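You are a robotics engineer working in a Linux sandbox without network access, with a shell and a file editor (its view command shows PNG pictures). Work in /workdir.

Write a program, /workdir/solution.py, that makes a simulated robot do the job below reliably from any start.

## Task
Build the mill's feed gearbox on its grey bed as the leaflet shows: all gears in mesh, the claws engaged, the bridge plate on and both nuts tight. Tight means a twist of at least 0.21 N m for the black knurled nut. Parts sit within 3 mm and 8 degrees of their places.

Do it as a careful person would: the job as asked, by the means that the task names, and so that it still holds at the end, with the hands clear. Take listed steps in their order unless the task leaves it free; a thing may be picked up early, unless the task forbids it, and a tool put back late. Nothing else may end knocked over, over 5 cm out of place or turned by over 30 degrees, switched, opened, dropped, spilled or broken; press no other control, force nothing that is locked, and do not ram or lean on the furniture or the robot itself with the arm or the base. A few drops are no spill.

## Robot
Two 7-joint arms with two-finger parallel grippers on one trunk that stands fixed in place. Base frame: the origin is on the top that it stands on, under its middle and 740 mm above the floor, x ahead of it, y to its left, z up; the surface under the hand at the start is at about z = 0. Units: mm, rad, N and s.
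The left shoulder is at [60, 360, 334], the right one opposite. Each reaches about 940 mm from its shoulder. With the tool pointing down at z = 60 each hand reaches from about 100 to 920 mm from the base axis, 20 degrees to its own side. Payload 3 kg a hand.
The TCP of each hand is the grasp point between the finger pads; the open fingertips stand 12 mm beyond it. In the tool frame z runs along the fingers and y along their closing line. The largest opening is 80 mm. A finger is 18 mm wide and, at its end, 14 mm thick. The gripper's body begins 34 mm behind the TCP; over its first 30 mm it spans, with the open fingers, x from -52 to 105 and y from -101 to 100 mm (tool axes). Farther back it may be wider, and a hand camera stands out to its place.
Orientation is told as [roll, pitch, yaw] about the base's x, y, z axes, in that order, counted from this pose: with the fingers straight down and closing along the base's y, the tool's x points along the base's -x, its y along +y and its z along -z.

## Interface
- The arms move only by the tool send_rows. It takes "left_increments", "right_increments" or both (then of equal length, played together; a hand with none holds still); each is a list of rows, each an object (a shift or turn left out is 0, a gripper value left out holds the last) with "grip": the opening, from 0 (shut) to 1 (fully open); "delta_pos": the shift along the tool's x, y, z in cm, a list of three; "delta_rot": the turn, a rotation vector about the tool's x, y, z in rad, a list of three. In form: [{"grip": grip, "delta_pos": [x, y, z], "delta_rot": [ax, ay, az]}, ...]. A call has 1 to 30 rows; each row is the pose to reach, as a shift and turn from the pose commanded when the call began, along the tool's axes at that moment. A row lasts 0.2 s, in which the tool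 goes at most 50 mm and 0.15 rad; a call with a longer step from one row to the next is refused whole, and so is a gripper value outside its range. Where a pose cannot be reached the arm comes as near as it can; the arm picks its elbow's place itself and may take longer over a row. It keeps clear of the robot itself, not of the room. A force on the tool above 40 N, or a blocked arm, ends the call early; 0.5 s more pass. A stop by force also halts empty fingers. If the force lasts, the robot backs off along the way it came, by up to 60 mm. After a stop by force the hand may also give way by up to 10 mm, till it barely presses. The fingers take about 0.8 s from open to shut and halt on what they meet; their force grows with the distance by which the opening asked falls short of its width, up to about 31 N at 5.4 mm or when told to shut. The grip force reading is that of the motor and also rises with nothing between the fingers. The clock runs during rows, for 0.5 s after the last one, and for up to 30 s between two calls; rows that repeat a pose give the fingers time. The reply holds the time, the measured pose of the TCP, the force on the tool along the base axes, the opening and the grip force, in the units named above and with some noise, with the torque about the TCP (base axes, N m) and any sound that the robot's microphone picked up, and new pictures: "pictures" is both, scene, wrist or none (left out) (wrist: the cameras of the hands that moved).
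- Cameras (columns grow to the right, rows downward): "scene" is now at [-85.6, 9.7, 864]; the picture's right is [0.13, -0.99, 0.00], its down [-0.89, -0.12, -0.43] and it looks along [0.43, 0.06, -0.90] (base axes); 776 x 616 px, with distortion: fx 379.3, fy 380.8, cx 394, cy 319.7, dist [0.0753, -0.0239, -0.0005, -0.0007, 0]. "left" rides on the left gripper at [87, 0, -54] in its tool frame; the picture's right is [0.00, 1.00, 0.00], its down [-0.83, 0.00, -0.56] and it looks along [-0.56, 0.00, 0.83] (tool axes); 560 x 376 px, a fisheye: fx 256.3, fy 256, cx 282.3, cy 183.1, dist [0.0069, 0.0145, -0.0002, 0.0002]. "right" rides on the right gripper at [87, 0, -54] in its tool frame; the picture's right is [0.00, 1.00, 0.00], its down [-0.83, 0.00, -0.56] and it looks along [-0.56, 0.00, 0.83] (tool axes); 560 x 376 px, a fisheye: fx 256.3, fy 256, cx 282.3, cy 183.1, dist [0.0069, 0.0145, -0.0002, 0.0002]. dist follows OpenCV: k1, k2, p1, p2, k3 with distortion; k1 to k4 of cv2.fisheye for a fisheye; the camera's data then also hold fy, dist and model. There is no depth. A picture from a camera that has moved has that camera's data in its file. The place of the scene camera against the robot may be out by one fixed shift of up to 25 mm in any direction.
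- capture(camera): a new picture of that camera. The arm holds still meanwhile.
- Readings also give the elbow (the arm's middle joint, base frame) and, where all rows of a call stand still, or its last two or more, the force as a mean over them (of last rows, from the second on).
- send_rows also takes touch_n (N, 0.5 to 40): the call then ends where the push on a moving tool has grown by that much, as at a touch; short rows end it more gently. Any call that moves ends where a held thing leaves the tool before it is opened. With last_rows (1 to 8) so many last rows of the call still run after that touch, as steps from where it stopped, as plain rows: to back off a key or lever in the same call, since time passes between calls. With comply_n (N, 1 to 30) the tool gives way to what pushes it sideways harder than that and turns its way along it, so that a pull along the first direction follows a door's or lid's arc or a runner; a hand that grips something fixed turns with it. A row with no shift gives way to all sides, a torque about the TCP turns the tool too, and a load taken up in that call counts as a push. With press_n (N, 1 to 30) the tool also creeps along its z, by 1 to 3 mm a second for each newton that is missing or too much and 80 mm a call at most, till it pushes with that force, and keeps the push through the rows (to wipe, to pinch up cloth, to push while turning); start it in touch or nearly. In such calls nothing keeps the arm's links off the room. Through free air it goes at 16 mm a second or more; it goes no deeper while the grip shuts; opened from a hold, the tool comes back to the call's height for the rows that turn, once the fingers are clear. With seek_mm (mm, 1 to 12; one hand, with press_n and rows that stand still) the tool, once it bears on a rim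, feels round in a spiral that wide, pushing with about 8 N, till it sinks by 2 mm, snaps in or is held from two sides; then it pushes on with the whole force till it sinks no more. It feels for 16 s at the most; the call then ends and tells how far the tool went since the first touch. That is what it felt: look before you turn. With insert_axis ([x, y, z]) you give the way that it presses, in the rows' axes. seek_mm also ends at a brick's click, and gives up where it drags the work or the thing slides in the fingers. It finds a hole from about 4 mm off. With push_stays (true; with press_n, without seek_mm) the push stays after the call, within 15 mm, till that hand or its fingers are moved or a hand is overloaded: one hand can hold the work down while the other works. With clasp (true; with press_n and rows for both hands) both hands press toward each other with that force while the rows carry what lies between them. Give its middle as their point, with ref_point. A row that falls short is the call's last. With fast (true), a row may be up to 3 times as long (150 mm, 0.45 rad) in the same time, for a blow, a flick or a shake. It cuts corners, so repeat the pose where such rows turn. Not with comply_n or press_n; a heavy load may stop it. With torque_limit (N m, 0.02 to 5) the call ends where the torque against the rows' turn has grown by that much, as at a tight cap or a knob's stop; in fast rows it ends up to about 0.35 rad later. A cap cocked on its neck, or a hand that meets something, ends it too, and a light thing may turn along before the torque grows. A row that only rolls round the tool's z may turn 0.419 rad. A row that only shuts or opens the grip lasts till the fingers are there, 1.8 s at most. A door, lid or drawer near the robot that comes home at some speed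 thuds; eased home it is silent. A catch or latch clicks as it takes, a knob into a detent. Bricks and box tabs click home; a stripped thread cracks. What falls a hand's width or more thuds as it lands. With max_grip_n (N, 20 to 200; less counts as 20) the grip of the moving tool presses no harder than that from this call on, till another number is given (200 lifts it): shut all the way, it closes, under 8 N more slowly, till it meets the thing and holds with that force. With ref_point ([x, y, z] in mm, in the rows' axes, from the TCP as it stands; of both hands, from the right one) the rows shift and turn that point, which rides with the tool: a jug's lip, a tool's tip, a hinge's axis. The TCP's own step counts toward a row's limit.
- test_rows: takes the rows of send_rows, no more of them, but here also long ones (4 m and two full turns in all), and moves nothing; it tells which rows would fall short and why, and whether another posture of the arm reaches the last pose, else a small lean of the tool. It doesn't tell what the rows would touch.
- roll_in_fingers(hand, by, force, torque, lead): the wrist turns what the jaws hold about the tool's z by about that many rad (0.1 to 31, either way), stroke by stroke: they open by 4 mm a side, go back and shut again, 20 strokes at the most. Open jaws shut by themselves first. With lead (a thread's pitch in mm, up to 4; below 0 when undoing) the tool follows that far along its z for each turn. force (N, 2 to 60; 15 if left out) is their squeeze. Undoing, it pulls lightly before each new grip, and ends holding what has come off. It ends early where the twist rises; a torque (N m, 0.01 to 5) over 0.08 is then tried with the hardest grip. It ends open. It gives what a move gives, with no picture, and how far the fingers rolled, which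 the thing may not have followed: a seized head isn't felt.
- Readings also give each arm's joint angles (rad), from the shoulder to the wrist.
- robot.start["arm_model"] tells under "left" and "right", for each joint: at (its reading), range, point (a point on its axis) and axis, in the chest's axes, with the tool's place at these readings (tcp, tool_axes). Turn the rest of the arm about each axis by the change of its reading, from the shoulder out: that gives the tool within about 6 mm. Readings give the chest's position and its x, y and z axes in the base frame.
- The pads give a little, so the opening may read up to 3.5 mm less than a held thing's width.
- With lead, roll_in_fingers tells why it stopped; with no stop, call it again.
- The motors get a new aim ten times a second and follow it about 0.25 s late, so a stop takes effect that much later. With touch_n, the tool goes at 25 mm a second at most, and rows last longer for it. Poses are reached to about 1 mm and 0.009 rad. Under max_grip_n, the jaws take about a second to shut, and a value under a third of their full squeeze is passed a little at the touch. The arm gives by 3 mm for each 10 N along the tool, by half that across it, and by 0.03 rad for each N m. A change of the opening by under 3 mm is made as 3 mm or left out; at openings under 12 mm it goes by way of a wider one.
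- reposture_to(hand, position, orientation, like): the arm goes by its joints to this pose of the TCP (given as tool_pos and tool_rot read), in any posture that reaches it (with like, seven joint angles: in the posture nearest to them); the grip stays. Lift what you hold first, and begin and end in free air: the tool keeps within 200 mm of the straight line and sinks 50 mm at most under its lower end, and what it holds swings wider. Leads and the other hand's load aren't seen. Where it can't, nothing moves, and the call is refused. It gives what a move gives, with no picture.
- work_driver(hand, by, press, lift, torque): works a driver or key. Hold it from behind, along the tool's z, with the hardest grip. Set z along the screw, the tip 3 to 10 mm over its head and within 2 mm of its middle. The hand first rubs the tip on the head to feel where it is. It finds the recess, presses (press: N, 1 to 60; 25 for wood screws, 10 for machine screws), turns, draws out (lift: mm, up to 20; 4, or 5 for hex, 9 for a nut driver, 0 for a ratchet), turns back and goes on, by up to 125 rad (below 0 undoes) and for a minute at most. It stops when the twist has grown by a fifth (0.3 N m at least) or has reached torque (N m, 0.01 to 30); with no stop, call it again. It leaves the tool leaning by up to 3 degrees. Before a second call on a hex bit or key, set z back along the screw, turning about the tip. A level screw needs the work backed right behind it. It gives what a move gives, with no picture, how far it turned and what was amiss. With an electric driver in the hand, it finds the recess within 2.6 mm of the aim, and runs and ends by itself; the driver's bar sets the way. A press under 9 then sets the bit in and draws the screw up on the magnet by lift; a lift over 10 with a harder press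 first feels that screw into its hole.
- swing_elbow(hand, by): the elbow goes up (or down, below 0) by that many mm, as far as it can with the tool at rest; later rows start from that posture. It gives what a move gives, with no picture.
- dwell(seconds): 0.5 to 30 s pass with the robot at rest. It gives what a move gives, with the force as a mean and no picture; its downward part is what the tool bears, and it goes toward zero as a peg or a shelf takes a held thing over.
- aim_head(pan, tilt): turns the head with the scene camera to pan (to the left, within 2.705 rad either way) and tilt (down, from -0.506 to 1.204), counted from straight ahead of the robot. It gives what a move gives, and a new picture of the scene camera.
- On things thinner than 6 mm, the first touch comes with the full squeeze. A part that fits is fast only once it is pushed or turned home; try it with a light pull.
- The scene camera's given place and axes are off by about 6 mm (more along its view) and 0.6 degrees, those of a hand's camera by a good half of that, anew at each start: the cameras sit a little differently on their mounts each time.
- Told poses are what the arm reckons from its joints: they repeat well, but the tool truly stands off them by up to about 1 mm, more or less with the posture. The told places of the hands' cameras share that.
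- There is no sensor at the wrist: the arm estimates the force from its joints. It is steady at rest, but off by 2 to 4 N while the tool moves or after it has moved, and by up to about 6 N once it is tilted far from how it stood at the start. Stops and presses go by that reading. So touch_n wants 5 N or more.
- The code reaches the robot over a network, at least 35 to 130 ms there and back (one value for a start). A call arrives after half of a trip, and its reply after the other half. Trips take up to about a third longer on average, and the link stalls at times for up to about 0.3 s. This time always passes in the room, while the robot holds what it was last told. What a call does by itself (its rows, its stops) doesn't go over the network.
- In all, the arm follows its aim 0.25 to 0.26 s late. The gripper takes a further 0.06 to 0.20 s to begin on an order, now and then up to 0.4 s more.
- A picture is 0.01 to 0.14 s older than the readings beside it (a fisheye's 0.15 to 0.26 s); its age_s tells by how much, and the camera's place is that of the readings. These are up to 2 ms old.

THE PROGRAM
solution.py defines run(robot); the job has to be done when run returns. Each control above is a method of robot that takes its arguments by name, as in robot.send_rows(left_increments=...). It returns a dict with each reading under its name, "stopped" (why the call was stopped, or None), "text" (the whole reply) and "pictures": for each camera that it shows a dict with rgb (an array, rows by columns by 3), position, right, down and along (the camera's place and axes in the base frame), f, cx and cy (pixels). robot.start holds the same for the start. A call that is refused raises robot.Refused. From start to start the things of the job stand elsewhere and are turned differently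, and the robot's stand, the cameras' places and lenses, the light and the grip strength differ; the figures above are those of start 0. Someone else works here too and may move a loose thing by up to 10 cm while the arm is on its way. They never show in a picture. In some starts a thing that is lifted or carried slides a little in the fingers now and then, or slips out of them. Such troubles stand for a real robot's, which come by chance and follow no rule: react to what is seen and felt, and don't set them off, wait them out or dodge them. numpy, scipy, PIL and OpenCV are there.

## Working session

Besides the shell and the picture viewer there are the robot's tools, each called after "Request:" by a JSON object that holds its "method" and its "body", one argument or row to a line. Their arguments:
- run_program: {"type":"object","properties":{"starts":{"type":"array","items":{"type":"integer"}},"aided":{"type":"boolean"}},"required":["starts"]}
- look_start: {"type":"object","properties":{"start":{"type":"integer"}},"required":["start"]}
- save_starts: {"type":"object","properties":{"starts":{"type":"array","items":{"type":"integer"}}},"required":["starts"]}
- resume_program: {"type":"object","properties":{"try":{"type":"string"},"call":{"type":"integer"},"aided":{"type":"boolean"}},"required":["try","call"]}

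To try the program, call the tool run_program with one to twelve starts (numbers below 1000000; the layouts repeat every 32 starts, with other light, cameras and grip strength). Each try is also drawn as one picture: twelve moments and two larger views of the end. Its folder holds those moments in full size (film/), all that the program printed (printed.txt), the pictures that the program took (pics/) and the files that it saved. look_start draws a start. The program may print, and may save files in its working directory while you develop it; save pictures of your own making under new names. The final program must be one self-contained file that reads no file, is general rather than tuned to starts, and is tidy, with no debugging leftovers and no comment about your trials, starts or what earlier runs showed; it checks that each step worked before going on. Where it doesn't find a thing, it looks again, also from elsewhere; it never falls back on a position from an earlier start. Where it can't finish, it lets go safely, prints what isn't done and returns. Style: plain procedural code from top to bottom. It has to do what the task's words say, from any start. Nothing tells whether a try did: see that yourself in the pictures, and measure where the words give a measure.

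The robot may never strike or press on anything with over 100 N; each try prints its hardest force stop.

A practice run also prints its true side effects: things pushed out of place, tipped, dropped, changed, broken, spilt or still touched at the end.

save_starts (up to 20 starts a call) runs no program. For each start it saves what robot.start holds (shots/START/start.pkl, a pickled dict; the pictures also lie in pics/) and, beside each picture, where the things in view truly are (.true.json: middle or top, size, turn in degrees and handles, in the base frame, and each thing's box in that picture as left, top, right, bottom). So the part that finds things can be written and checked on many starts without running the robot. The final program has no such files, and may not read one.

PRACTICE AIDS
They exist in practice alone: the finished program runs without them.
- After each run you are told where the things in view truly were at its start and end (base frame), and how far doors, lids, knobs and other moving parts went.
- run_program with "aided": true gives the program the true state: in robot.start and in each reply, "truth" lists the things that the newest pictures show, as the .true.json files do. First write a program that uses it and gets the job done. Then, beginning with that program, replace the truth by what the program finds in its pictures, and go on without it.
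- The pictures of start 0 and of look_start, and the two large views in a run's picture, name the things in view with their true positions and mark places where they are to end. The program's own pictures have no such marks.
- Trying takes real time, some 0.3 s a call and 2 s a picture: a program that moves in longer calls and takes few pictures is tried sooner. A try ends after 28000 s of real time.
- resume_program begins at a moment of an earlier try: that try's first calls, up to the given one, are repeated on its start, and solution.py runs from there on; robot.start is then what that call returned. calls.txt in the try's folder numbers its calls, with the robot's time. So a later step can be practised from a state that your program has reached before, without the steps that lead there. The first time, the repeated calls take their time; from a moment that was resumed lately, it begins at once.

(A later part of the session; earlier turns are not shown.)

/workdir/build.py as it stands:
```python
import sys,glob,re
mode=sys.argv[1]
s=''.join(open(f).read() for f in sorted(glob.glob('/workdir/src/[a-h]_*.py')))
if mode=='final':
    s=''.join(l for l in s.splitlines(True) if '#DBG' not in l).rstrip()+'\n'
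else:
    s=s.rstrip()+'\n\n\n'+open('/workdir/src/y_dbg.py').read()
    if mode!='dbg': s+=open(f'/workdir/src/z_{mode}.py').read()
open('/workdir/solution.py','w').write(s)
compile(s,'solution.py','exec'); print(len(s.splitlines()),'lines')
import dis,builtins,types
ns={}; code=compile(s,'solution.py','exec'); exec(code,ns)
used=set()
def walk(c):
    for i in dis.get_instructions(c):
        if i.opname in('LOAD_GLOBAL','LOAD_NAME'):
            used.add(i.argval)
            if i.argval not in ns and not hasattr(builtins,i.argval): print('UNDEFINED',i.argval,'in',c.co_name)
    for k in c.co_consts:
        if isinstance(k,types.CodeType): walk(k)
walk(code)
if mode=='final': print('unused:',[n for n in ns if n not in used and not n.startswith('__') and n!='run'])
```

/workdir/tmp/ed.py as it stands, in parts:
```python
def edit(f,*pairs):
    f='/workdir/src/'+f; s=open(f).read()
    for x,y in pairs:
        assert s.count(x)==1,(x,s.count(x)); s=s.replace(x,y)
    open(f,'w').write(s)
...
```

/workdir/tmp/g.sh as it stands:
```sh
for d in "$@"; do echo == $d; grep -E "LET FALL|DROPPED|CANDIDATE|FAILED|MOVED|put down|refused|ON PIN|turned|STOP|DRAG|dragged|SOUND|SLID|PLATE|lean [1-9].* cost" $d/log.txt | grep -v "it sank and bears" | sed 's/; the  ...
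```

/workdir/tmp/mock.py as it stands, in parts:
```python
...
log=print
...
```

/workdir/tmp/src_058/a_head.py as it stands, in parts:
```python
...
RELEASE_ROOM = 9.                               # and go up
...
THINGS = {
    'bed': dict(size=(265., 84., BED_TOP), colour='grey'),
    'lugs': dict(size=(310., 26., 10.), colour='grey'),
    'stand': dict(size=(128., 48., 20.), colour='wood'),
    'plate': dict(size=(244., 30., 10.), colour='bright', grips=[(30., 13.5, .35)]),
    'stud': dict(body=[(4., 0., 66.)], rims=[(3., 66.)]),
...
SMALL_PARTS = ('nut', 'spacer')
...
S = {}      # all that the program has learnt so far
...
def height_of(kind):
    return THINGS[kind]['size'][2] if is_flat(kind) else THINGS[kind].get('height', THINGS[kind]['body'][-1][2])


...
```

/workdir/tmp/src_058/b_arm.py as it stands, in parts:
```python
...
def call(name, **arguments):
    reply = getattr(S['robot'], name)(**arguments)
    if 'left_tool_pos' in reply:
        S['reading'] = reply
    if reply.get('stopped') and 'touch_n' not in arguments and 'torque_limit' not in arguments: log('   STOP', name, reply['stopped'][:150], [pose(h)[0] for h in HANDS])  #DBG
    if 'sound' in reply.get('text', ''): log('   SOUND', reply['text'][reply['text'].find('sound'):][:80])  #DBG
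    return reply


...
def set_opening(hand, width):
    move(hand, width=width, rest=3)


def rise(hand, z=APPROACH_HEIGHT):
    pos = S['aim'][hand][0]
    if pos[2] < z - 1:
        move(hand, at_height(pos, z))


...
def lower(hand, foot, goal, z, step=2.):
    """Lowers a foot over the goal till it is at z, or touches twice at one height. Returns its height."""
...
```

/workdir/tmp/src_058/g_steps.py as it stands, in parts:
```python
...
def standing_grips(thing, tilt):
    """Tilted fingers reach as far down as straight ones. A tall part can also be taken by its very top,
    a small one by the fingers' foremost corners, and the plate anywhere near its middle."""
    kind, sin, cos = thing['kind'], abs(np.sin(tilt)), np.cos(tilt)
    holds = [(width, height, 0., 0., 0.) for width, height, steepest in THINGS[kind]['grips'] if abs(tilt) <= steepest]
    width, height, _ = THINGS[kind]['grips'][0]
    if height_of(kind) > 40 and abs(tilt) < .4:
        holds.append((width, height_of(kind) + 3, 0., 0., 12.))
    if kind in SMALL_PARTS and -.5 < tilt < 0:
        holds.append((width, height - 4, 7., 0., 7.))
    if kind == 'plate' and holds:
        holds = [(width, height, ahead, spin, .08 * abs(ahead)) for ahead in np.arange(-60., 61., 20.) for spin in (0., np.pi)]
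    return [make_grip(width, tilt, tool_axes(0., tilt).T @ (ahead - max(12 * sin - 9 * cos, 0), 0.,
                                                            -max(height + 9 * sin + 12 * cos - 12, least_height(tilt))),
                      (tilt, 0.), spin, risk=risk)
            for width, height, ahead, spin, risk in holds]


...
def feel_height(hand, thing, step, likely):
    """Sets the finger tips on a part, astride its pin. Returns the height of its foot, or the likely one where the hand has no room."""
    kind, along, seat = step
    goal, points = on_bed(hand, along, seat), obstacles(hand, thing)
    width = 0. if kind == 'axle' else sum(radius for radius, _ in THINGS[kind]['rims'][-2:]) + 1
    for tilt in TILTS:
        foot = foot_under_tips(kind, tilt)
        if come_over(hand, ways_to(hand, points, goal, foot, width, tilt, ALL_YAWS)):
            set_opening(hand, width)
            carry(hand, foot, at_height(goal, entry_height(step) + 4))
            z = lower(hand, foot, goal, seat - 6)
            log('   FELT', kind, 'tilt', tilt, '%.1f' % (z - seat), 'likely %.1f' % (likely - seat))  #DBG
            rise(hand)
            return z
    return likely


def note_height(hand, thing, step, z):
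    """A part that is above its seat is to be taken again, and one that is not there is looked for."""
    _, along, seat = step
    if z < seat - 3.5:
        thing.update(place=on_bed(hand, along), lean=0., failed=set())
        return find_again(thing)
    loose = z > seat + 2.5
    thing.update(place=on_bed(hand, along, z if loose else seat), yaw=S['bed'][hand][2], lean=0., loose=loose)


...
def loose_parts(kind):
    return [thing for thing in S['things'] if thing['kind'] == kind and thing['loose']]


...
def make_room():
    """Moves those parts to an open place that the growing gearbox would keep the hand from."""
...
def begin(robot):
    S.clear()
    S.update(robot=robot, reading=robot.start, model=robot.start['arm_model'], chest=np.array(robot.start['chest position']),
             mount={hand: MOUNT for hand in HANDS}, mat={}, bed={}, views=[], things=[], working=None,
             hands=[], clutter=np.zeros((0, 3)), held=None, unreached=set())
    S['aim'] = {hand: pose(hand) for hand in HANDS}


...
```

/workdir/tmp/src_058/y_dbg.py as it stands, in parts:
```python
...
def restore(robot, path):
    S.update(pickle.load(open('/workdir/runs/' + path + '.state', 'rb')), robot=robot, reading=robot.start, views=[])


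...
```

```bash
cd /workdir && for f in runs/*_start124/log.txt runs/*_start28/log.txt; do echo == $f; grep -E "^\('bush'.*\[ ?(69|70|71|72)\." -A6 $f | grep -v "no posture" | cut -c1-240 | head -24; done; cat tmp/lay.py; cat tmp/a5.py; cat src/z_t8.py
```

```text
== runs/042_start124/log.txt
== runs/044_start124/log.txt
== runs/045_start124/log.txt
('bush', -52.5, 20.0) left (0.95, 0.0, 0.0, 30.0, -33) [ 72.   249.48   0.  ] lean 0.00 cost 15.0 True t 448.1
('bush', -52.5, 20.0) left (1.1, 0.0, 0.0, 30.0, -36) [ 72.   249.48   0.  ] lean 0.00 cost 32.8 True t 448.1
('bush', -52.5, 20.0) left (0.95, 0.0, 0.0, 30.0, -33) [ 72.   249.48   0.  ] lean 0.00 cost 15.0 True t 448.1
('bush', -52.5, 20.0) left (1.1, 0.0, 0.0, 30.0, -36) [ 72.   249.48   0.  ] lean 0.00 cost 32.8 True t 448.1
('bush', -52.5, 20.0) left (0.95, 0.0, 0.0, 30.0, -33) [ 72.   249.48   0.  ] lean 0.00 cost 15.0 True t 448.1
('bush', -52.5, 20.0) left (1.1, 0.0, 0.0, 30.0, -36) [ 72.   249.48   0.  ] lean 0.00 cost 32.8 True t 448.1
('bush', -52.5, 20.0) left (0.95, 0.0, 0.0, 30.0, -33) [ 72.   249.48   0.  ] lean 0.00 cost 15.0 True t 448.1
('bush', -52.5, 20.0) left (1.1, 0.0, 0.0, 30.0, -36) [ 72.   249.48   0.  ] lean 0.00 cost 32.8 True t 448.1
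('bush', -52.5, 20.0) left (0.95, 0.0, 0.0, 30.0, -33) [ 72.   249.48   0.  ] lean 0.00 cost 15.0 True t 448.1
('bush', -52.5, 20.0) left (1.1, 0.0, 0.0, 30.0, -36) [ 72.   249.48   0.  ] lean 0.00 cost 32.8 True t 448.1
('bush', -52.5, 20.0) left (0.95, 0.0, 0.0, 30.0, -33) [ 72.   249.48   0.  ] lean 0.00 cost 15.0 True t 448.1
('bush', -52.5, 20.0) left (1.1, 0.0, 0.0, 30.0, -36) [ 72.   249.48   0.  ] lean 0.00 cost 32.8 True t 448.1
('bush', -52.5, 20.0) left (0.95, 0.0, 0.0, 30.0, -33) [ 72.   249.48   0.  ] lean 0.00 cost 15.0 True t 448.1
('bush', -52.5, 20.0) left (1.1, 0.0, 0.0, 30.0, -36) [ 72.   249.48   0.  ] lean 0.00 cost 32.8 True t 448.1
('bush', -52.5, 20.0) left (0.95, 0.0, 0.0, 30.0, -33) [ 72.   249.48   0.  ] lean 0.00 cost 15.0 True t 448.1
('bush', -52.5, 20.0) left (1.1, 0.0, 0.0, 30.0, -36) [ 72.   249.48   0.  ] lean 0.00 cost 32.8 True t 448.1
('bush', -52.5, 20.0) left (0.95, 0.0, 0.0, 30.0, -33) [ 72.   249.48   0.  ] lean 0.00 cost 15.0 True t 448.1
('bush', -52.5, 20.0) left (1.1, 0.0, 0.0, 30.0, -36) [ 72.   249.48   0.  ] lean 0.00 cost 32.8 True t 448.1
('bush', -52.5, 20.0) left (0.95, 0.0, 0.0, 30.0, -33) [ 72.   249.48   0.  ] lean 0.00 cost 15.0 True t 448.1
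('bush', -52.5, 20.0) left (1.1, 0.0, 0.0, 30.0, -36) [ 72.   249.48   0.  ] lean 0.00 cost 32.8 True t 448.1
== runs/049_start124/log.txt
('bush', -52.5, 20.0) left (0.9, 0.0, 0.0, 30.0, -32) [ 72.   249.55   0.  ] lean 0.00 cost 19.5 True t 134.1
later bush [ 72.   249.55   0.  ] None
('bush', -52.5, 20.0) left (1.1, 0.0, 0.0, 30.0, -36) [ 72.   249.55   0.  ] lean 0.00 cost 42.0 True t 149.9
later bush [ 72.   249.55   0.  ] None
('bush', -52.5, 20.0) left (1.0, 0.0, 0.0, 30.0, -34) [ 72.   249.55   0.  ] lean 0.00 cost 77.4 True t 149.9
later bush [ 72.   249.55   0.  ] None
later plate [334.   -80.45   0.  ] None
DRAG plate [334.   -80.45   0.  ] left ('drag', np.float64(0.0), 0.0, 0.0) cost 4.1 t 149.9
   way not clear [144.9 853.5 380.1] [334.09 -80.33 194.72] [99. 99. 99. 99. 99. 99. 99. 99. 99. 49. 14.  4. 30. 25. 64. 65. 22. 34. 35. 57. 65. 99. 99. 99. 99.]
   way not clear [132.  774.8 279.8] [334.09 -80.33 194.72] [99. 99. 99. 99. 99. 99. 99. 99. 99. 52. 14.  3. 42. 70. 99. 99. 35. 32. 46. 62. 72. 99. 99. 99. 99.]
--
('bush', -52.5, 20.0) right (1.1, 0.0, 0.0, 30.0, -36) [ 72.   249.55   0.  ] lean 0.00 cost 76.0 True t 351.1
--
('bush', -52.5, 20.0) left (0.9, 0.0, 0.0, 30.0, -32) [ 72.   249.55   0.  ] lean 0.00 cost 14.3 True t 434.2
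--
('bush', -52.5, 20.0) left (1.0, 0.0, 0.0, 30.0, -34) [ 72.   249.55   0.  ] lean 0.00 cost 27.5 True t 434.2
   test_rows left [ 72.84 244.38  44.06] row 2 (row 2: the arm would meet the robot's body; short by 110.0 mm and 0.0 rad; no clear posture reaches the
--
('bush', -52.5, 20.0) left (1.1, 0.0, 0.0, 30.0, -36) [ 72.   249.55   0.  ] lean 0.00 cost 42.8 True t 441.1
--
('bush', -52.5, 20.0) right (1.1, 0.0, 0.0, 30.0, -36) [ 72.   249.55   0.  ] lean 0.00 cost 76.0 True t 441.1
--
('bush', -52.5, 20.0) left (0.9, 0.0, 0.0, 30.0, -32) [ 72.   249.55   0.  ] lean 0.00 cost 14.3 True t 449.4
--
== runs/058_start124/log.txt
('bush', -52.5, 20.0) left (0.9, 0.0, 0.0, 30.0, -32, 0.0, 0.0) [ 72.   249.56   0.  ] lean 0.00 cost 17.1 True t 134.5
later bush [ 72.   249.56   0.  ] None
('bush', -52.5, 20.0) right (-0.55, 0.0, 0.0, 30.0, 23, np.float64(-0.45), 0.0) [ 72.   249.56   0.  ] lean 0.00 cost 37.9 True t 152.6
--
('bush', -52.5, 20.0) left (0.9, 0.0, 0.0, 30.0, -32, np.float64(0.45), 0.0) [ 72.   249.56   0.  ] lean 0.00 cost 55.1 True t 160.8
later bush [ 72.   249.56   0.  ] None
('bush', -52.5, 20.0) left (1.1, 0.0, 0.0, 30.0, -36, 0.0, 0.0) [ 72.   249.56   0.  ] lean 0.00 cost 72.0 True t 168.2
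later bush [ 72.   249.56   0.  ] None
('bush', -52.5, 20.0) left (1.1, 0.0, 0.0, 30.0, -36, np.float64(0.45), 0.0) [ 72.   249.56   0.  ] lean 0.00 cost 94.2 True t 168.2
later bush [ 72.   249.56   0.  ] None
('bush', -52.5, 20.0) left (1.0, 0.0, 0.0, 30.0, -34, 0.0, 0.0) [ 72.   249.56   0.  ] lean 0.00 cost 122.4 True t 168.2
later bush [ 72.   249.56   0.  ] None
later plate [334.   -80.44   0.  ] None
DRAG plate [334.   -80.44   0.  ] left ('drag', np.float64(0.0), 0.0, 0.0) cost 4.1 t 168.2
   way not clear [144.44 852.78 379.6 ] [334.09 -80.32 194.72] [45. 45. 45. 45. 45. 45. 45. 45. 45. 45. 14.  3. 21. 18. 38. 41. 22. 33. 24. 31. 45. 45. 45. 45. 45.]
   way not clear [130.88 773.77 280.01] [334.09 -80.32 194.72] [45. 45. 45. 45. 45. 45. 45. 45. 45. 45. 15.  1. 33. 19. 45. 45. 32. 24. 30. 36. 45. 45. 45. 45. 45.]
--
('bush', -52.5, 20.0) left (1.0, 0.0, 0.0, 30.0, -34, np.float64(0.45), 0.0) [ 72.   249.56   0.  ] lean 0.00 cost 110.0 True t 682.2
   fit bush [ 69.   250.86   0.  ] moved [-3.   1.3  0. ] 0.00 score 0.92 truth 1.3
      try lean 0.00 yaw 0.00 floor 0 [ 69.   250.86  23.5 ] filled 0.64 [0.92] [0.83] spread 0.0 => 1.47
      try lean 1.67 yaw 3.14 floor 0 [ 58.   251.16  10.26] filled 0.46 [0.45] [0.22] spread 0.0 => 0.63
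      try lean 3.14 yaw 0.00 floor 0 [ 72.1  247.56  23.5 ] filled 0.60 [0.7] [0.39] spread 0.0 => 0.88
      try lean 1.67 yaw 6.28 floor 0 [ 58.7  252.76  10.26] filled 0.48 [0.55] [0.31] spread 0.0 => 0.73
   TOUCHED 0.0 [ 0.96 -4.49  8.84] False
== runs/*_start28/log.txt
exec(open('/workdir/tmp/mock.py').read())
ims=[]
for path in sys.argv[1:]:
    load('/workdir/runs/%s/survey.state'%path)
    by=S['bed'][S['hands'][0]][1]; k=.9
    im=np.full((int(760*k),int(1100*k),3),255,np.uint8)
    def P(p): return (int((by+550-p[1])*k),int((700-p[0])*k))
    for p in S['clutter']: cv2.circle(im,P(p),1,(200,int(max(0,220-p[2]*2)),200),-1)
    for p in robot_body('left',0): cv2.circle(im,P(p),1,(150,150,150),-1)
    for t in S['things']:
        cv2.polylines(im,[cv2.convexHull(np.array([P(p) for p in cloud(t)]))],True,(0,0,200) if t['loose'] else (0,0,0),1)
        cv2.putText(im,t['kind'][:5],P(t['place']),0,.4,(200,0,0))
    cv2.putText(im,path,(5,15),0,.5,(0,0,0)); ims.append(im)
cv2.imwrite('/workdir/tmp/m.png',np.vstack(ims))
exec(open('/workdir/tmp/mock.py').read())
load('/workdir/runs/049_start122/step3.state'); S['held']=None
th=[t for t in loose_parts('nut') if t['place'][1]>300][0]; th['failed']=set()
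for tilt in TILTS:
  for hand in S['hands']:
    pts=obstacles(hand,th)
    for g in grips_for(th,tilt):
        w=ways_to_part(hand,pts,th,g)
        if w: print(hand,g['name'],[(round(c),round(np.degrees(yaw_of(ax))),p.round()) for c,p,ax in w[:5]])


def run(robot):
    begin(robot)
    aim = S['aim']
    restore(robot, '045_start128/survey')
    S['aim'], S['working'] = aim, None
    hand, tilt = 'left', 1.0
    stud = max((on_bed(hand, a, STUD_TOP) for a in STUD_PLACES), key=lambda p: p[1])
    axes = tool_axes(0., tilt)
    print(travel(hand, stud + (-60, 0, 90), axes), stud)
    set_opening(hand, 30.)
    out = []
    for y in (0., 10., 20., 30., 42., 70., 94.):
        for s in np.arange(26., 140., 9.) if y < 50 else np.arange(26., 100., 12.):
            probe = lambda z: stud + (-s, y, z)
            pts = stud + np.vstack([4 * RING[::6], [[0, 0, 0]]])
            z = 60.
            while gaps(pts, probe(z), axes, 30.).min() > 0 and z > -40: z -= 1
            move(hand, at_height(S['aim'][hand][0], max(S['aim'][hand][0][2] + 12, probe(z + 14)[2])))
            move(hand, at_height(probe(0), S['aim'][hand][0][2]))
            move(hand, probe(z + 10))
            zz = lower(hand, np.zeros(3), probe(0), max(probe(z - 30)[2], 66.), 1.5)
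            pos, ax = pose(hand)
            out.append((y, s, z, zz - STUD_TOP, (stud - pos) @ ax))
            log(y, s, 'model', z, 'real %.1f' % (zz - STUD_TOP), (stud - pos) @ ax)
        rise(hand, 150.)
    pickle.dump(out, open('probe.pkl', 'wb'))grep: runs/*_start28/log.txt: No such file or directory
```

```bash
cd /workdir && sed -n 155,200p runs/058_start124/log.txt | cut -c1-250; grep -n "68[0-9]\.[0-9] s\|69[0-9]\.[0-9] s\|7[01][0-9]\.[0-9] s" runs/058_start124/calls.txt | head -40; ls runs/058_start124/*low_bush*
```

```text
   down [0.15 0.23 4.9 ] stopped in row 15  [-0.9, -0.2, -0.8]
   felt [0.07 0.13 5.2 ] stopped in row 4 ( [0.6, 0.3, -2.2]
   FELT axle tilt 0.0 0.2 likely -0.1
SAVE step3 t 682.2
later bush [ 72.   249.56   0.  ] None
('bush', -52.5, 20.0) left (1.0, 0.0, 0.0, 30.0, -34, np.float64(0.45), 0.0) [ 72.   249.56   0.  ] lean 0.00 cost 110.0 True t 682.2
   fit bush [ 69.   250.86   0.  ] moved [-3.   1.3  0. ] 0.00 score 0.92 truth 1.3
      try lean 0.00 yaw 0.00 floor 0 [ 69.   250.86  23.5 ] filled 0.64 [0.92] [0.83] spread 0.0 => 1.47
      try lean 1.67 yaw 3.14 floor 0 [ 58.   251.16  10.26] filled 0.46 [0.45] [0.22] spread 0.0 => 0.63
      try lean 3.14 yaw 0.00 floor 0 [ 72.1  247.56  23.5 ] filled 0.60 [0.7] [0.39] spread 0.0 => 0.88
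      try lean 1.67 yaw 6.28 floor 0 [ 58.7  252.76  10.26] filled 0.48 [0.55] [0.31] spread 0.0 => 0.73
   TOUCHED 0.0 [ 0.96 -4.49  8.84] False
   PICK FAILED [ 0.96 -4.49  8.84] None 29.9
later bush [ 69.   250.86   0.  ] None
('bush', -52.5, 20.0) right (1.0, 0.0, 0.0, 30.0, -34, np.float64(0.45), 0.0) [ 69.   250.86   0.  ] lean 0.00 cost 129.9 True t 711.0
   no posture right [ 71.39 246.2   44.06] -1.10
   no posture right [ 71.62 246.33  44.06] -1.05
   no posture right [ 71.84 246.46  44.06] -1.00
   no posture right [ 72.06 246.61  44.06] -0.95
   no posture right [ 72.31 246.81  44.06] -0.89
   no posture right [ 72.51 246.98  44.06] -0.84
   no posture right [ 72.7  247.16  44.06] -0.79
   no posture right [ 72.88 247.35  44.06] -0.74
   no posture right [ 73.05 247.55  44.06] -0.69
   no posture right [ 73.25 247.8   44.06] -0.62
later bush [ 69.   250.86   0.  ] None
('bush', -52.5, 20.0) right (1.1, 0.0, 0.0, 30.0, -36, np.float64(0.45), 0.0) [ 69.   250.86   0.  ] lean 0.00 cost 150.5 True t 722.1
   no posture right [ 73.68 246.18  43.46] -0.79
   no posture right [ 73.44 245.96  43.46] -0.84
   no posture right [ 73.9  246.42  43.46] -0.74
   no posture right [ 74.12 246.67  43.46] -0.69
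   no posture right [ 74.37 247.    43.46] -0.62
   no posture right [ 74.55 247.27  43.46] -0.57
   no posture right [ 74.73 247.55  43.46] -0.52
later bush [ 69.   250.86   0.  ] None
('bush', -52.5, 20.0) right (1.1, 0.0, 0.0, 30.0, -36, 0.0, 0.0) [ 69.   250.86   0.  ] lean 0.00 cost 166.2 True t 722.1
   no posture right [ 73.44 245.96  43.46] -0.84
   no posture right [ 73.68 246.18  43.46] -0.79
later bush [ 69.   250.86   0.  ] None
('bush', -52.5, 20.0) right (0.9, 0.0, 0.0, 30.0, -32, np.float64(0.45), 0.0) [ 69.   250.86   0.  ] lean 0.00 cost 183.5 True t 722.1
   no posture right [ 71.41 247.91  44.51] -0.89
   no posture right [ 71.55 248.04  44.51] -0.84
   no posture right [ 71.22 247.77  44.51] -0.95
   no posture right [ 71.69 248.17  44.51] -0.79
   no posture right [ 71.82 248.31  44.51] -0.74
later bush [ 69.   250.86   0.  ] None
487:487 681.2 s send_rows
488:488 682.2 s send_rows
489:489 688.3 s send_rows
490:490 692.7 s reposture_to
491:491 692.8 s test_rows
492:492 696.9 s reposture_to
493:493 696.9 s test_rows
494:494 699.2 s send_rows
495:495 700.9 s send_rows
496:496 701.9 s send_rows
497:497 703.8 s send_rows
498:498 704.7 s send_rows
499:499 705.8 s send_rows
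500:500 706.6 s send_rows
501:501 708.3 s send_rows
502:502 709.7 s send_rows
503:503 711.0 s send_rows
504:504 718.0 s send_rows
runs/058_start124/v065_low_bush.pkl
runs/058_start124/v067_low_bush.pkl
runs/058_start124/v069_low_bush.pkl
```

```bash
cd /workdir && for s in 163 164 165 168 170; do echo == $s; grep -vE "way not clear|no posture|try lean" runs/058_start$s/log.txt | grep -B4 -A2 -E "STOP.*(force|40)" | cut -c1-220 | head -40; done
```

```text
== 163
== 164
== 165
('steel gear', 0.0, 24.0) right (0.7, 0.0, 0.0, 88.0, -10, 0.0, 0.0) [ 168.6  -223.95    0.  ] lean 0.00 cost 176.4 False t 891.7
   fit steel gear [ 166.7  -223.65    0.  ] moved [-1.9  0.3  0. ] 0.00 score 0.67 truth 1.5
   TOUCHED 0.0 [-0.7   0.16  5.32] True
   TOUCHED 0.9 [-0.4   1.06  3.62] True
   STOP send_rows stopped in row 3 (right hand): the force on the tool passed its limit at 40 N (the readings are from after the stop); the commanded pose is now the me [array([ 166.9, -222.3,   16.5]), array([145. , 852
   grip right width 74.3 [-0.1   0.56  0.02]
   down [-0.02  0.24  0.26] stopped in row 6 ( [2.2, 1.5, -4.2]
== 168
   TOUCHED -1.8 [ 1.34 -1.42 19.24] True
   PICK FAILED [ 0.84 -1.02 22.54] None 80.0
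('steel gear', 0.0, 24.0) right (-0.35, 0.0, 0.0, 41.0, 9, 0.0, 0.0) [ 419.06 -342.78    0.  ] lean 0.00 cost 157.7 False t 1226.7
   fit steel gear [ 420.26 -343.18    0.  ] moved [ 1.2 -0.4  0. ] 0.00 score 0.52 truth 0.3
   STOP send_rows stopped in row 1 (right hand): the force on the tool passed its limit at 40 N (the readings are from after the stop); the commanded pose is now the me [array([ 420.2, -343.5,   38.1]), array([144.9, 852
   PICK FAILED [-0.06 -0.32 11.04] stopped in row 1 (right hand): the force on the tool passed its limit at 40 N (the readings are from after the stop); the commanded pose is now the measured one 41.0
('steel gear', 0.0, 24.0) right (-0.35, 0.0, 0.0, 88.0, 5, 0.0, 0.0) [ 420.26 -343.18    0.  ] lean 0.00 cost 172.9 False t 1244.7
--
   TOUCHED -1.8 [ 1.11 -1.53 19.04] True
   PICK FAILED [ 0.71 -1.53 23.34] None 80.0
('steel gear', 0.0, 24.0) right (-0.35, 0.0, 0.0, 41.0, 9, 0.0, 0.0) [ 419.19 -343.07    0.  ] lean 0.00 cost 157.7 False t 1628.4
   fit steel gear [ 420.59 -343.37    0.  ] moved [ 1.4 -0.3  0. ] 0.00 score 0.53 truth 0.7
   STOP send_rows stopped in row 1 (right hand): the force on the tool passed its limit at 40 N (the readings are from after the stop); the commanded pose is now the me [array([ 421. , -344.3,   38. ]), array([144.6, 852
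   PICK FAILED [ 0.41 -0.93 10.94] stopped in row 1 (right hand): the force on the tool passed its limit at 40 N (the readings are from after the stop); the commanded pose is now the measured one 41.0
('steel gear', 0.0, 24.0) right (-0.35, 0.0, 0.0, 88.0, 5, 0.0, 0.0) [ 420.59 -343.37    0.  ] lean 0.00 cost 172.9 False t 1647.5
   fit steel gear [ 420.29 -343.87    0.  ] moved [-0.3 -0.5  0. ] 0.00 score 0.53 truth 0.9
   STOP send_rows stopped in row 1 (right hand): the force on the tool passed its limit at 40 N (the readings are from after the stop); the commanded pose is now the me [array([ 419.6, -344.6,   37.9]), array([145.2, 852
   PICK FAILED [-0.69 -0.73 22.04] stopped in row 1 (right hand): the force on the tool passed its limit at 40 N (the readings are from after the stop); the commanded pose is now the measured one 80.0
('steel gear', 0.0, 24.0) right (0.5, 0.0, 0.0, 88.0, -8, 0.0, 0.0) [ 420.29 -343.87    0.  ] lean 0.00 cost 188.0 False t 1663.3
== 170
```

```bash
cd /workdir && N=30 bash tmp/g.sh runs/058_start{135,141,160,161,162,164,166} | grep -v turned; for s in 135 141 160 161 162 164 166; do echo $s $(grep -c "way not clear" runs/058_start$s/log.txt) $(grep -c "no posture" runs/058_start$s/log.txt); done
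```

```text
== runs/058_start135
 refused left [146. 852.8 379.8] [438. 151.56 195. ] [-1.36 -0.17 -0.04 2.14 -0.01 1.18 0.01] [ 0.21 -0.12 0.3 2.61 0.06 0.65 0.2 ] it found no way there; nothing moved
 refused left [ 350.8 -309.4 194.5] [239.88 7.5 195. ] [ 0.54 1.12 1.07 1.14 -0.75 1.45 1.14] [ 0.93 -0.28 0.19 2.84 -0.06 0.39 -2.7 ] it found no way there; nothing move
 STOP send_rows the held thing left the tool
DROPPED pillar [375.7 242.78 111.7 ] 888.7 the held thing left the tool
 CANDIDATE pillar [375.7 242.78 0. ] 1.18 [375.2 242.58 24. ] lean 0.00 yaw 0.00 truly [([375.0, 243.0, 24.0], 0)]
 STOP send_rows the held thing left the tool
DROPPED nut [ 271.94 -209.3 169.6 ] 1398.2 the held thing left the tool
 CANDIDATE nut [ 271.94 -209.3 0. ] 1.19 [ 222.94 -213.4 8.5 ] lean 0.00 yaw 0.00 truly [([223.0, -213.0, 9.0], 0)]
 STOP send_rows the held thing left the tool
DROPPED nut [ 314.41 -212.78 178.1 ] 1436.7 the held thing left the tool
 CANDIDATE nut [ 314.41 -212.78 0. ] 1.19 [ 281.91 -210.98 8.5 ] lean 0.00 yaw 0.00 truly [([282.0, -212.0, 9.0], 0)]
== runs/058_start141
 CANDIDATE bush [ 266.86 -195.13 0. ] 1.05 [ 266.16 -194.43 43.5 ] lean 0.00 yaw 0.00 truly [([267.0, -195.0, 44.0], 0)]
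 put down steel gear [500.33 137.69 0. ] yaw 0.00 lean 0.00 cost 6.5 z 0.0
 STOP send_rows the held thing left the tool
DROPPED pillar [334.62 30.99 96.4 ] 905.1 the held thing left the tool
 CANDIDATE pillar [334.62 30.99 0. ] 0.79 [331.42 -31.01 10. ] lean 1.57 yaw 2.40 truly [([333.0, -31.0, 11.0], 90)]
('pillar', 100.0, 20.0) right (0.35, 1.57, 0.0, 62.0, 2, 0.0, 0.0) [349.05 -47.29 10. ] lean 1.57 cost 61.2 False t 921.9
 put down pillar [300.36 77.51 10. ] yaw 1.84 lean 1.57 cost 3.2 z 10.0
 CANDIDATE pillar [293.94 100.64 0. ] 1.19 [293.14 101.94 10. ] lean 1.57 yaw 1.83 truly [([294.0, 101.0, 10.0], 90)]
('pillar', 100.0, 20.0) right (-0.42, 3.14, 0.0, 34.0, -36, 0.0, 0.0) [299.35 78.76 10. ] lean 1.57 cost 13.0 True t 984.0
== runs/058_start160
== runs/058_start161
== runs/058_start162
== runs/058_start164
 put down plate [420.18 -2.31 0. ] yaw 2.09 lean 0.00 cost 1.4 z 0.0
== runs/058_start166
 CANDIDATE bush [267.04 57.59 0. ] 0.11 [259.64 15.89 43.5 ] lean 3.14 yaw 0.00 truly [([265.0, 69.0, 97.0], 24)]
 CANDIDATE bush [276. 69.59 0. ] 1.07 [251.7 102.59 30.26] lean 1.67 yaw 2.36 truly [([252.0, 102.0, 30.0], 96)]
('bush', 0.0, 20.0) right (0.9, 0.0, 0.6, 30.0, 17, 0.0, 0.0) [268.23 86.06 32.7 ] lean 1.67 cost 72.6 False t 433.2
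 PICK FAILED [-3.63 0.45 2.02] None 0.0
 CANDIDATE bush [252.8 104.09 0. ] 1.17 [249.6 83.29 30.26] lean 1.67 yaw 1.53 truly [([250.0, 83.0, 30.0], 96)]
('bush', 0.0, 20.0) right (0.9, -1.57, 0.0, 61.0, 0, 0.0, 0.0) [248.67 59.93 32.7 ] lean 1.67 cost 65.9 False t 476.6
 put down bush [ 440.07 -181.78 12.7 ] yaw 4.44 lean 1.67 cost 7.9 z 12.7
 CANDIDATE bush [ 433.82 -204.3 0. ] 1.40 [ 434.12 -204.8 10.26] lean 1.67 yaw 4.41 truly [([434.0, -204.0, 10.0], 96)]
('bush', 0.0, 20.0) right (-0.42, 3.14, 0.0, 30.0, -37, 0.0, 0.0) [ 441.07 -182.48 12.7 ] lean 1.67 cost 12.1 True t 532.2
 CANDIDATE brass gear [ 254. -256.41 0. ] 1.27 [ 290.4 -201.51 12. ] lean 0.00 yaw 0.00 truly [([290.0, -202.0, 12.0], 0)]
135 60 0
141 17 0
160 8 0
161 5 0
162 16 8
164 14 6
166 4 20
```

```bash
cd /workdir && grep -vE "way not clear|no posture|try lean" runs/058_start165/log.txt | awk '/SAVE step6/,/SAVE step8/' | cut -c1-200 | head -70; echo; grep -vE "way not clear|no posture|try lean" runs/058_start168/log.txt | awk '/SAVE step6/,0' | cut -c1-200 | head -60; cat runs/058_start164/printed.txt | head; grep -i "force" runs/058_start164/calls.txt | head
```

```text
SAVE step6 t 498.5
('black gear', 52.5, 24.0) right (0.0, 0.0, 0.0, 38.0, 0, 0.0, 0.0) [ 416.   -128.75    0.  ] lean 0.00 cost 2.3 True t 498.5
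   fit black gear [ 417.   -128.05    0.  ] moved [1.  0.7 0. ] 0.00 score 0.73 truth 0.9
   grip right width 24.7 [ 0.3  -0.05 -0.3 ]
   down [ 0.24 -0.24 23.4 ]  [1.1, 0.7, 2.2]
   felt [ 0.19  0.38 24.3 ] stopped in row 4 ( [-0.7, -0.6, 2.2]
   FELT black gear tilt 0.0 0.3 likely -0.6
SAVE step7 t 554.7
('steel gear', 0.0, 24.0) left (0.0, 0.0, 0.0, 41.0, 0, 0.0, 0.0) [ 168.   -222.75    0.  ] lean 0.00 cost 7.2 True t 554.7
   fit steel gear [ 168.5  -222.95    0.  ] moved [ 0.5 -0.2  0. ] 0.00 score 0.56 truth 0.5
   TOUCHED 0.0 [-0.3  -0.05 11.5 ] True
   TOUCHED 0.9 [ 1.1  -0.75 11.7 ] True
   TOUCHED -0.9 [-0.7   0.55 11.5 ] True
   TOUCHED 1.8 [ 1.7  -0.95 11.7 ] True
   TOUCHED -1.8 [-1.8   0.45 11.5 ] True
   PICK FAILED [-1.8   1.45 16.1 ] None 40.9
('steel gear', 0.0, 24.0) left (0.2, 0.0, 0.0, 41.0, -5, 0.0, 0.0) [ 168.5  -222.95    0.  ] lean 0.00 cost 24.5 True t 595.9
   fit steel gear [ 168.7  -224.05    0.  ] moved [ 0.2 -1.1  0. ] 0.00 score 0.53 truth 1.3
   TOUCHED 0.0 [ 0.6  -0.75 10.85] True
   TOUCHED 0.9 [-1.2  -0.05 10.75] True
   TOUCHED -0.9 [ 0.6   0.55 10.45] True
   TOUCHED 1.8 [-1.8   0.25 10.85] True
   TOUCHED -1.8 [ 1.7   0.85 10.45] True
   PICK FAILED [ 2.    0.95 14.65] None 40.9
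('steel gear', 0.0, 24.0) left (0.35, 0.0, 0.0, 41.0, -9, 0.0, 0.0) [ 168.7  -224.05    0.  ] lean 0.00 cost 41.3 True t 630.3
   fit steel gear [ 167.6  -223.85    0.  ] moved [-1.1  0.2  0. ] 0.00 score 0.46 truth 0.9
   TOUCHED 0.0 [ 0.   -0.55  9.54] True
   TOUCHED 0.9 [-0.3   1.35  9.44] True
   TOUCHED -0.9 [ 0.   -1.45  9.44] True
   TOUCHED 1.8 [-0.5   2.25  9.24] True
   TOUCHED -1.8 [-0.4  -1.85  9.04] True
   PICK FAILED [-0.6  -1.65 12.94] None 40.9
('steel gear', 0.0, 24.0) left (0.0, 0.0, 0.0, 88.0, 0, 0.0, 0.0) [ 167.6  -223.85    0.  ] lean 0.00 cost 67.6 False t 667.3
   fit steel gear [ 168.4  -223.25    0.  ] moved [0.8 0.6 0. ] 0.00 score 0.55 truth 0.5
   TOUCHED 0.0 [ 0.3  -0.25 22.7 ] True
   TOUCHED 0.9 [ 0.3  -0.05 22.7 ] True
   TOUCHED -0.9 [-0.8  -0.15 22.8 ] True
   TOUCHED 1.8 [ 1.6  -0.65 22.7 ] True
   TOUCHED -1.8 [-1.4   0.95 22.6 ] True
   PICK FAILED [-1.1   1.05 27.2 ] None 79.9
('steel gear', 0.0, 24.0) left (-0.35, 0.0, 0.0, 88.0, 5, 0.0, 0.0) [ 168.4  -223.25    0.  ] lean 0.00 cost 83.6 False t 701.6
   fit steel gear [ 168.2  -223.15    0.  ] moved [-0.2  0.1  0. ] 0.00 score 0.51 truth 0.3
   TOUCHED 0.0 [-0.1   0.25 20.44] True
   TOUCHED 0.9 [ 0.9  -1.25 20.84] True
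   TOUCHED -0.9 [-0.8   0.05 20.44] True
   TOUCHED 1.8 [ 1.8  -0.05 20.34] True
   TOUCHED -1.8 [-1.2   1.05 20.34] True
   PICK FAILED [-1.9   0.85 24.44] None 79.9
('steel gear', 0.0, 24.0) left (-0.35, 0.0, 0.0, 41.0, 9, 0.0, 0.0) [ 168.2  -223.15    0.  ] lean 0.00 cost 99.1 False t 733.2
   fit steel gear [ 167.8  -225.85    0.  ] moved [-0.4 -2.7  0. ] 0.00 score 0.51 truth 2.9
   TOUCHED 0.0 [ 0.7  -0.55 10.34] True
   TOUCHED 0.9 [ 0.8   0.15 10.04] True
   TOUCHED -0.9 [-1.   -0.25 10.24] True
   TOUCHED 1.8 [ 1.5  -0.75 10.14] True
   TOUCHED -1.8 [-1.5   0.65  9.94] True
   PICK FAILED [-2.2   0.75 13.74] None 40.9
('steel gear', 0.0, 24.0) left (-0.45, 0.0, 0.0, 88.0, 7, 0.0, 0.0) [ 167.8  -225.85    0.  ] lean 0.00 cost 114.4 False t 764.4
   fit steel gear [ 168.4  -223.15    0.  ] moved [0.6 2.7 0. ] 0.00 score 0.51 truth 0.4
   TOUCHED 0.0 [ 0.5  -0.15 18.78] True
   TOUCHED 0.9 [ 0.9  -0.75 18.88] True
   TOUCHED -0.9 [-0.7   0.65 18.28] True
   TOUCHED 1.8 [ 1.5  -0.45 18.58] True
   TOUCHED -1.8 [-1.7   0.35 18.18] True
   PICK FAILED [-2.2   1.05 21.88] None 79.9
('steel gear', 0.0, 24.0) left (0.35, 0.0, 0.0, 88.0, -5, 0.0, 0.0) [ 168.4  -223.15    0.  ] lean 0.00 cost 129.6 False t 796.2
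   fit steel gear [ 171.8  -225.15    0.  ] moved [ 3.4 -2.   0. ] 0.00 score 0.50 truth 4.4
   TOUCHED 0.0 [ 0.2  -0.45 18.74] True
   TOUCHED 0.9 [ 0.4   0.65 18.74] True
   TOUCHED -0.9 [-0.2  -0.65 18.94] True
   TOUCHED 1.8 [-0.3   1.75 18.84] True

SAVE step6 t 469.8
('black gear', 52.5, 24.0) left (-0.35, 0.0, 0.0, 38.0, 14, 0.0, 0.0) [ 204.   -294.68    0.  ] lean 0.00 cost 7.6 True t 469.8
   fit black gear [ 205.3  -295.58    0.  ] moved [ 1.3 -0.9  0. ] 0.00 score 0.72 truth 0.7
   grip left width 24.5 [ 0.1  -0.52  0.44]
   down [ 0.09  0.09 23.9 ]  [-1.6, 0.2, 4.8]
   felt [ 0.99  0.59 24.3 ] stopped in row 5 ( [-0.9, 0.0, 0.1]
   FELT black gear tilt 0.0 0.3 likely -0.1
SAVE step7 t 524.9
('steel gear', 0.0, 24.0) right (0.0, 0.0, 0.0, 41.0, 0, 0.0, 0.0) [ 468.   -332.68    0.  ] lean 0.00 cost 5.5 True t 524.9
   fit steel gear [ 466.7  -333.98    0.  ] moved [-1.3 -1.3  0. ] 0.00 score 0.51 truth 1.3
   TOUCHED 0.0 [ 0.6   0.08 11.3 ] True
   TOUCHED 0.9 [-1.    0.28 11.1 ] True
   TOUCHED -0.9 [ 1.3  -0.02 11.1 ] True
   TOUCHED 1.8 [-1.2   1.18 11.1 ] True
   TOUCHED -1.8 [ 0.8  -1.62 10.9 ] True
   PICK FAILED [ 0.7  -1.52 15.2 ] None 40.9
('steel gear', 0.0, 24.0) right (0.2, 0.0, 0.0, 41.0, -5, 0.0, 0.0) [ 466.7  -333.98    0.  ] lean 0.00 cost 20.7 True t 557.6
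   fit steel gear [ 467.1  -333.88    0.  ] moved [0.4 0.1 0. ] 0.00 score 0.45 truth 0.9
   TOUCHED 0.0 [ 1.    0.58 10.05] True
   TOUCHED 0.9 [-0.8   0.28 10.75] True
   TOUCHED -0.9 [-0.1  -0.22 10.25] True
   TOUCHED 1.8 [-0.7   0.58 10.25] True
   TOUCHED -1.8 [ 0.3  -1.42 10.45] True
   PICK FAILED [ 0.4  -1.22 14.35] None 40.9
('steel gear', 0.0, 24.0) right (0.35, 0.0, 0.0, 41.0, -9, 0.0, 0.0) [ 467.1  -333.88    0.  ] lean 0.00 cost 39.1 True t 586.6
   fit steel gear [ 467.9  -334.58    0.  ] moved [ 0.8 -0.7  0. ] 0.00 score 0.43 truth 0.6
   TOUCHED 0.0 [-0.1   0.38  8.64] True
   TOUCHED 0.9 [-0.2  -0.02  8.74] True
   TOUCHED -0.9 [1.2  0.08 8.34] True
   TOUCHED 1.8 [-1.8   1.08  8.94] True
   TOUCHED -1.8 [ 1.8  -1.52  8.74] True
   PICK FAILED [ 0.6  -2.02 12.64] None 40.9
('steel gear', 0.0, 24.0) left (0.2, 0.0, 0.0, 41.0, -5, 0.0, 0.0) [ 467.9  -334.58    0.  ] lean 0.00 cost 54.6 True t 615.2
   fit steel gear [ 468.2  -334.08    0.  ] moved [0.3 0.5 0. ] 0.00 score 0.55 truth 0.2
   TOUCHED 0.0 [-0.1  -0.22 10.75] True
   TOUCHED 0.9 [-1.   -1.02 10.15] True
   TOUCHED -0.9 [ 1.1   0.88 10.05] True
   TOUCHED 1.8 [-1.2  -1.52  9.85] True
   TOUCHED -1.8 [0.8  1.98 9.85] True
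   PICK FAILED [ 0.7   2.18 13.15] None 40.6
('steel gear', 0.0, 24.0) left (0.35, 0.0, 0.0, 41.0, -9, 0.0, 0.0) [ 468.2  -334.08    0.  ] lean 0.00 cost 72.2 True t 658.2
   fit steel gear [ 467.5  -334.08    0.  ] moved [-0.7  0.   0. ] 0.00 score 0.50 truth 0.5
   TOUCHED 0.0 [-0.2  -0.22  7.54] True
   TOUCHED 0.9 [-0.   -1.22  8.24] True
   TOUCHED -0.9 [0.3  1.08 7.44] True
   TOUCHED 1.8 [-1.4  -1.42  7.24] True
   TOUCHED -1.8 [1.4  0.58 7.84] True
   PICK FAILED [ 1.2   1.68 11.24] None 40.6
('steel gear', 0.0, 24.0) right (0.0, 0.0, 0.0, 88.0, 0, 0.0, 0.0) [ 467.5  -334.08    0.  ] lean 0.00 cost 95.8 False t 686.9
   fit steel gear [ 467.   -333.68    0.  ] moved [-0.5  0.4  0. ] 0.00 score 0.49 truth 1.0
   TOUCHED 0.0 [ 0.8   0.08 22.1 ] True
   TOUCHED 0.9 [-1.    0.28 22.2 ] True
   TOUCHED -0.9 [ 0.3  -0.52 22.4 ] True
   TOUCHED 1.8 [-1.    1.18 22.2 ] True
   TOUCHED -1.8 [ 1.6  -0.42 22.3 ] True
   PICK FAILED [ 0.6  -0.62 25.7 ] None 79.9
('steel gear', 0.0, 24.0) right (0.2, 0.0, 0.0, 88.0, -3, 0.0, 0.0) [ 467.   -333.68    0.  ] lean 0.00 cost 111.7 False t 725.5
   fit steel gear [ 467.9  -334.48    0.  ] moved [ 0.9 -0.8  0. ] 0.00 score 0.48 truth 0.5
   TOUCHED 0.0 [ 0.3   0.68 20.55] True
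   TOUCHED 0.9 [-0.7  -0.22 20.55] True
The gearbox is built.
```

```bash
cd /workdir && cat tmp/ed.py; cat > tmp/e1.py <<'E'
exec(open('/workdir/tmp/ed.py').read())
edit('g_steps', """    width = 0. if kind == 'axle' else sum(radius for radius, _ in THINGS[kind]['rims'][-2:]) + 1
""", """    width = 0. if kind == 'axle' else sum(radius for radius, _ in THINGS[kind]['rims'][-2:])
""")
edit('g_steps', """            z = lower(hand, foot, goal, seat - 6)
            log('   FELT', kind, 'tilt', tilt, '%.1f' % (z - seat), 'likely %.1f' % (likely - seat))  #DBG
            rise(hand)
""", """            z = lower(hand, foot, goal, seat - 7)
            log('   FELT', kind, 'tilt', tilt, '%.1f' % (z - seat), 'likely %.1f' % (likely - seat))  #DBG
            if width:
                set_opening(hand, width + RELEASE_ROOM)
            rise(hand)
""")
edit('g_steps', "    if z < seat - 3.5:\n", "    if z < seat - 6:\n")
edit('g_steps', """    if kind in SMALL_PARTS and -.5 < tilt < 0:
        holds.append((width, height - 4, 7., 0., 7.))
""", """    if height_of(kind) > 40 and tilt > .75:
        holds.append((width, height - 4, -7., 0., 7.))
    if kind in SMALL_PARTS and -.5 < tilt < 0:
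        holds.append((width, height - 4, 10., 0., 7.))
""")
edit('g_steps', """A tall part can also be taken by its very top,
    a small one by the fingers' foremost corners, and the plate anywhere near its middle.""", """A tall part can also be taken by its very top,
    one that is hard to reach by the fingers' foremost corners, and the plate anywhere near its middle.""")
edit('b_arm', "if reply.get('stopped') and 'touch_n' not in arguments and 'torque_limit' not in arguments:", "if reply.get('stopped') and ('touch_n' not in arguments or 'passed its limit' in reply['stopped']):")
E
python3 tmp/e1.py; cat tmp/mock.py; cat > src/z_t9.py <<'E'



def run(robot):
    begin(robot)
    aim = S['aim']
    restore(robot, '049_start122/step3')
    S['aim'] = aim
    for t in S['things']: t['failed'] = set()
    make_room()
    log([(t['kind'], t['place']) for t in loose_parts('nut')])
E
python3 build.py t9; python3 tmp/a5.py
```

```text
def edit(f,*pairs):
    f='/workdir/src/'+f; s=open(f).read()
    for x,y in pairs:
        assert s.count(x)==1,(x,s.count(x)); s=s.replace(x,y)
    open(f,'w').write(s)
def between(f,a,b,new):
    f='/workdir/src/'+f; s=open(f).read()
    i=s.index(a); j=s.index(b,i+1) if b else len(s)
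    open(f,'w').write(s[:i]+new+s[j:])
import sys,pickle,time
exec(open('/workdir/solution.py').read())
log=print
def load(path):
    S.clear(); S.update(pickle.load(open(path,'rb'))); S['reading']={}; S['views']=[]
def show(p): return p and ('%.1f'%p[0],p[2],p[3]['name'],'later',np.array(p[3]['later']),p[4])
1932 lines
right (-0.35, 0.0, 0.0, 79.0, 7, 0.0, -22.0) [(31, -180, array([166., 291.,  19.])), (31, -177, array([167., 291.,  19.])), (33, -171, array([170., 291.,  19.])), (33, -174, array([168., 291.,  19.]))]
right (-0.35, 0.0, 0.0, 79.0, -1, 0.0, -22.0) [(17, -171, array([176., 292.,  16.])), (19, -168, array([177., 293.,  16.])), (19, -174, array([175., 292.,  16.])), (23, -177, array([174., 291.,  16.])), (24, -165, array([178., 293.,  16.]))]
right (-0.45, 0.0, 0.0, 79.0, 9, 0.0, -22.0) [(27, -174, array([168., 291.,  20.])), (28, -171, array([170., 291.,  20.])), (30, -168, array([171., 291.,  20.]))]
right (-0.45, 0.0, 0.0, 43.0, 9, np.float64(-0.45), 0.0) [(29, -177, array([166., 313.,  20.])), (29, -174, array([166., 313.,  20.])), (35, -171, array([166., 313.,  20.])), (44, -168, array([166., 313.,  20.]))]
right (-0.45, 0.0, 0.0, 79.0, 9, np.float64(-0.45), -22.0) [(22, -174, array([168., 291.,  20.])), (23, -171, array([170., 291.,  20.])), (25, -168, array([171., 291.,  20.]))]
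right (-0.45, 0.0, 0.0, 79.0, 1, 0.0, -22.0) [(20, -171, array([176., 292.,  16.])), (29, -162, array([179., 294.,  16.]))]
right (-0.45, 0.0, 0.0, 43.0, 1, np.float64(-0.45), 0.0) [(21, -183, array([173., 312.,  16.])), (21, -171, array([173., 314.,  16.])), (21, -180, array([173., 313.,  16.])), (21, -174, array([173., 314.,  16.])), (22, -177, array([173., 313.,  16.]))]
right (-0.45, 0.0, 0.0, 79.0, 1, np.float64(-0.45), -22.0) [(17, -171, array([176., 292.,  16.])), (27, -162, array([179., 294.,  16.]))]
right (-0.45, 0.0, 0.0, 79.0, 1, np.float64(-0.45), 22.0) [(20, -189, array([176., 333.,  16.])), (21, -192, array([177., 333.,  16.])), (22, -186, array([175., 334.,  16.]))]
right (-0.55, 0.0, 0.0, 79.0, 13, 0.0, -22.0) [(35, -162, array([173., 292.,  25.]))]
right (-0.55, 0.0, 0.0, 79.0, 13, np.float64(-0.45), -22.0) [(33, -162, array([173., 292.,  25.]))]
right (-0.55, 0.0, 0.0, 79.0, 13, np.float64(-0.45), 22.0) [(24, -186, array([168., 335.,  25.]))]Traceback (most recent call last):
  File "/workdir/tmp/e1.py", line 2, in <module>
    edit('g_steps', """    width = 0. if kind == 'axle' else sum(radius for radius, _ in THINGS[kind]['rims'][-2:]) + 1
    ~~~~^^^^^^^^^^^^^^^^^^^^^^^^^^^^^^^^^^^^^^^^^^^^^^^^^^^^^^^^^^^^^^^^^^^^^^^^^^^^^^^^^^^^^^^^^^^^^^^^^^^^^^^^^^^^^^^
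    """, """    width = 0. if kind == 'axle' else sum(radius for radius, _ in THINGS[kind]['rims'][-2:])
    ^^^^^^^^^^^^^^^^^^^^^^^^^^^^^^^^^^^^^^^^^^^^^^^^^^^^^^^^^^^^^^^^^^^^^^^^^^^^^^^^^^^^^^^^^^^^^^^^^^^^
    """)
    ^^^^
  File "<string>", line 2, in edit
FileNotFoundError: [Errno 2] No such file or directory: '/workdir/src/g_steps'
```

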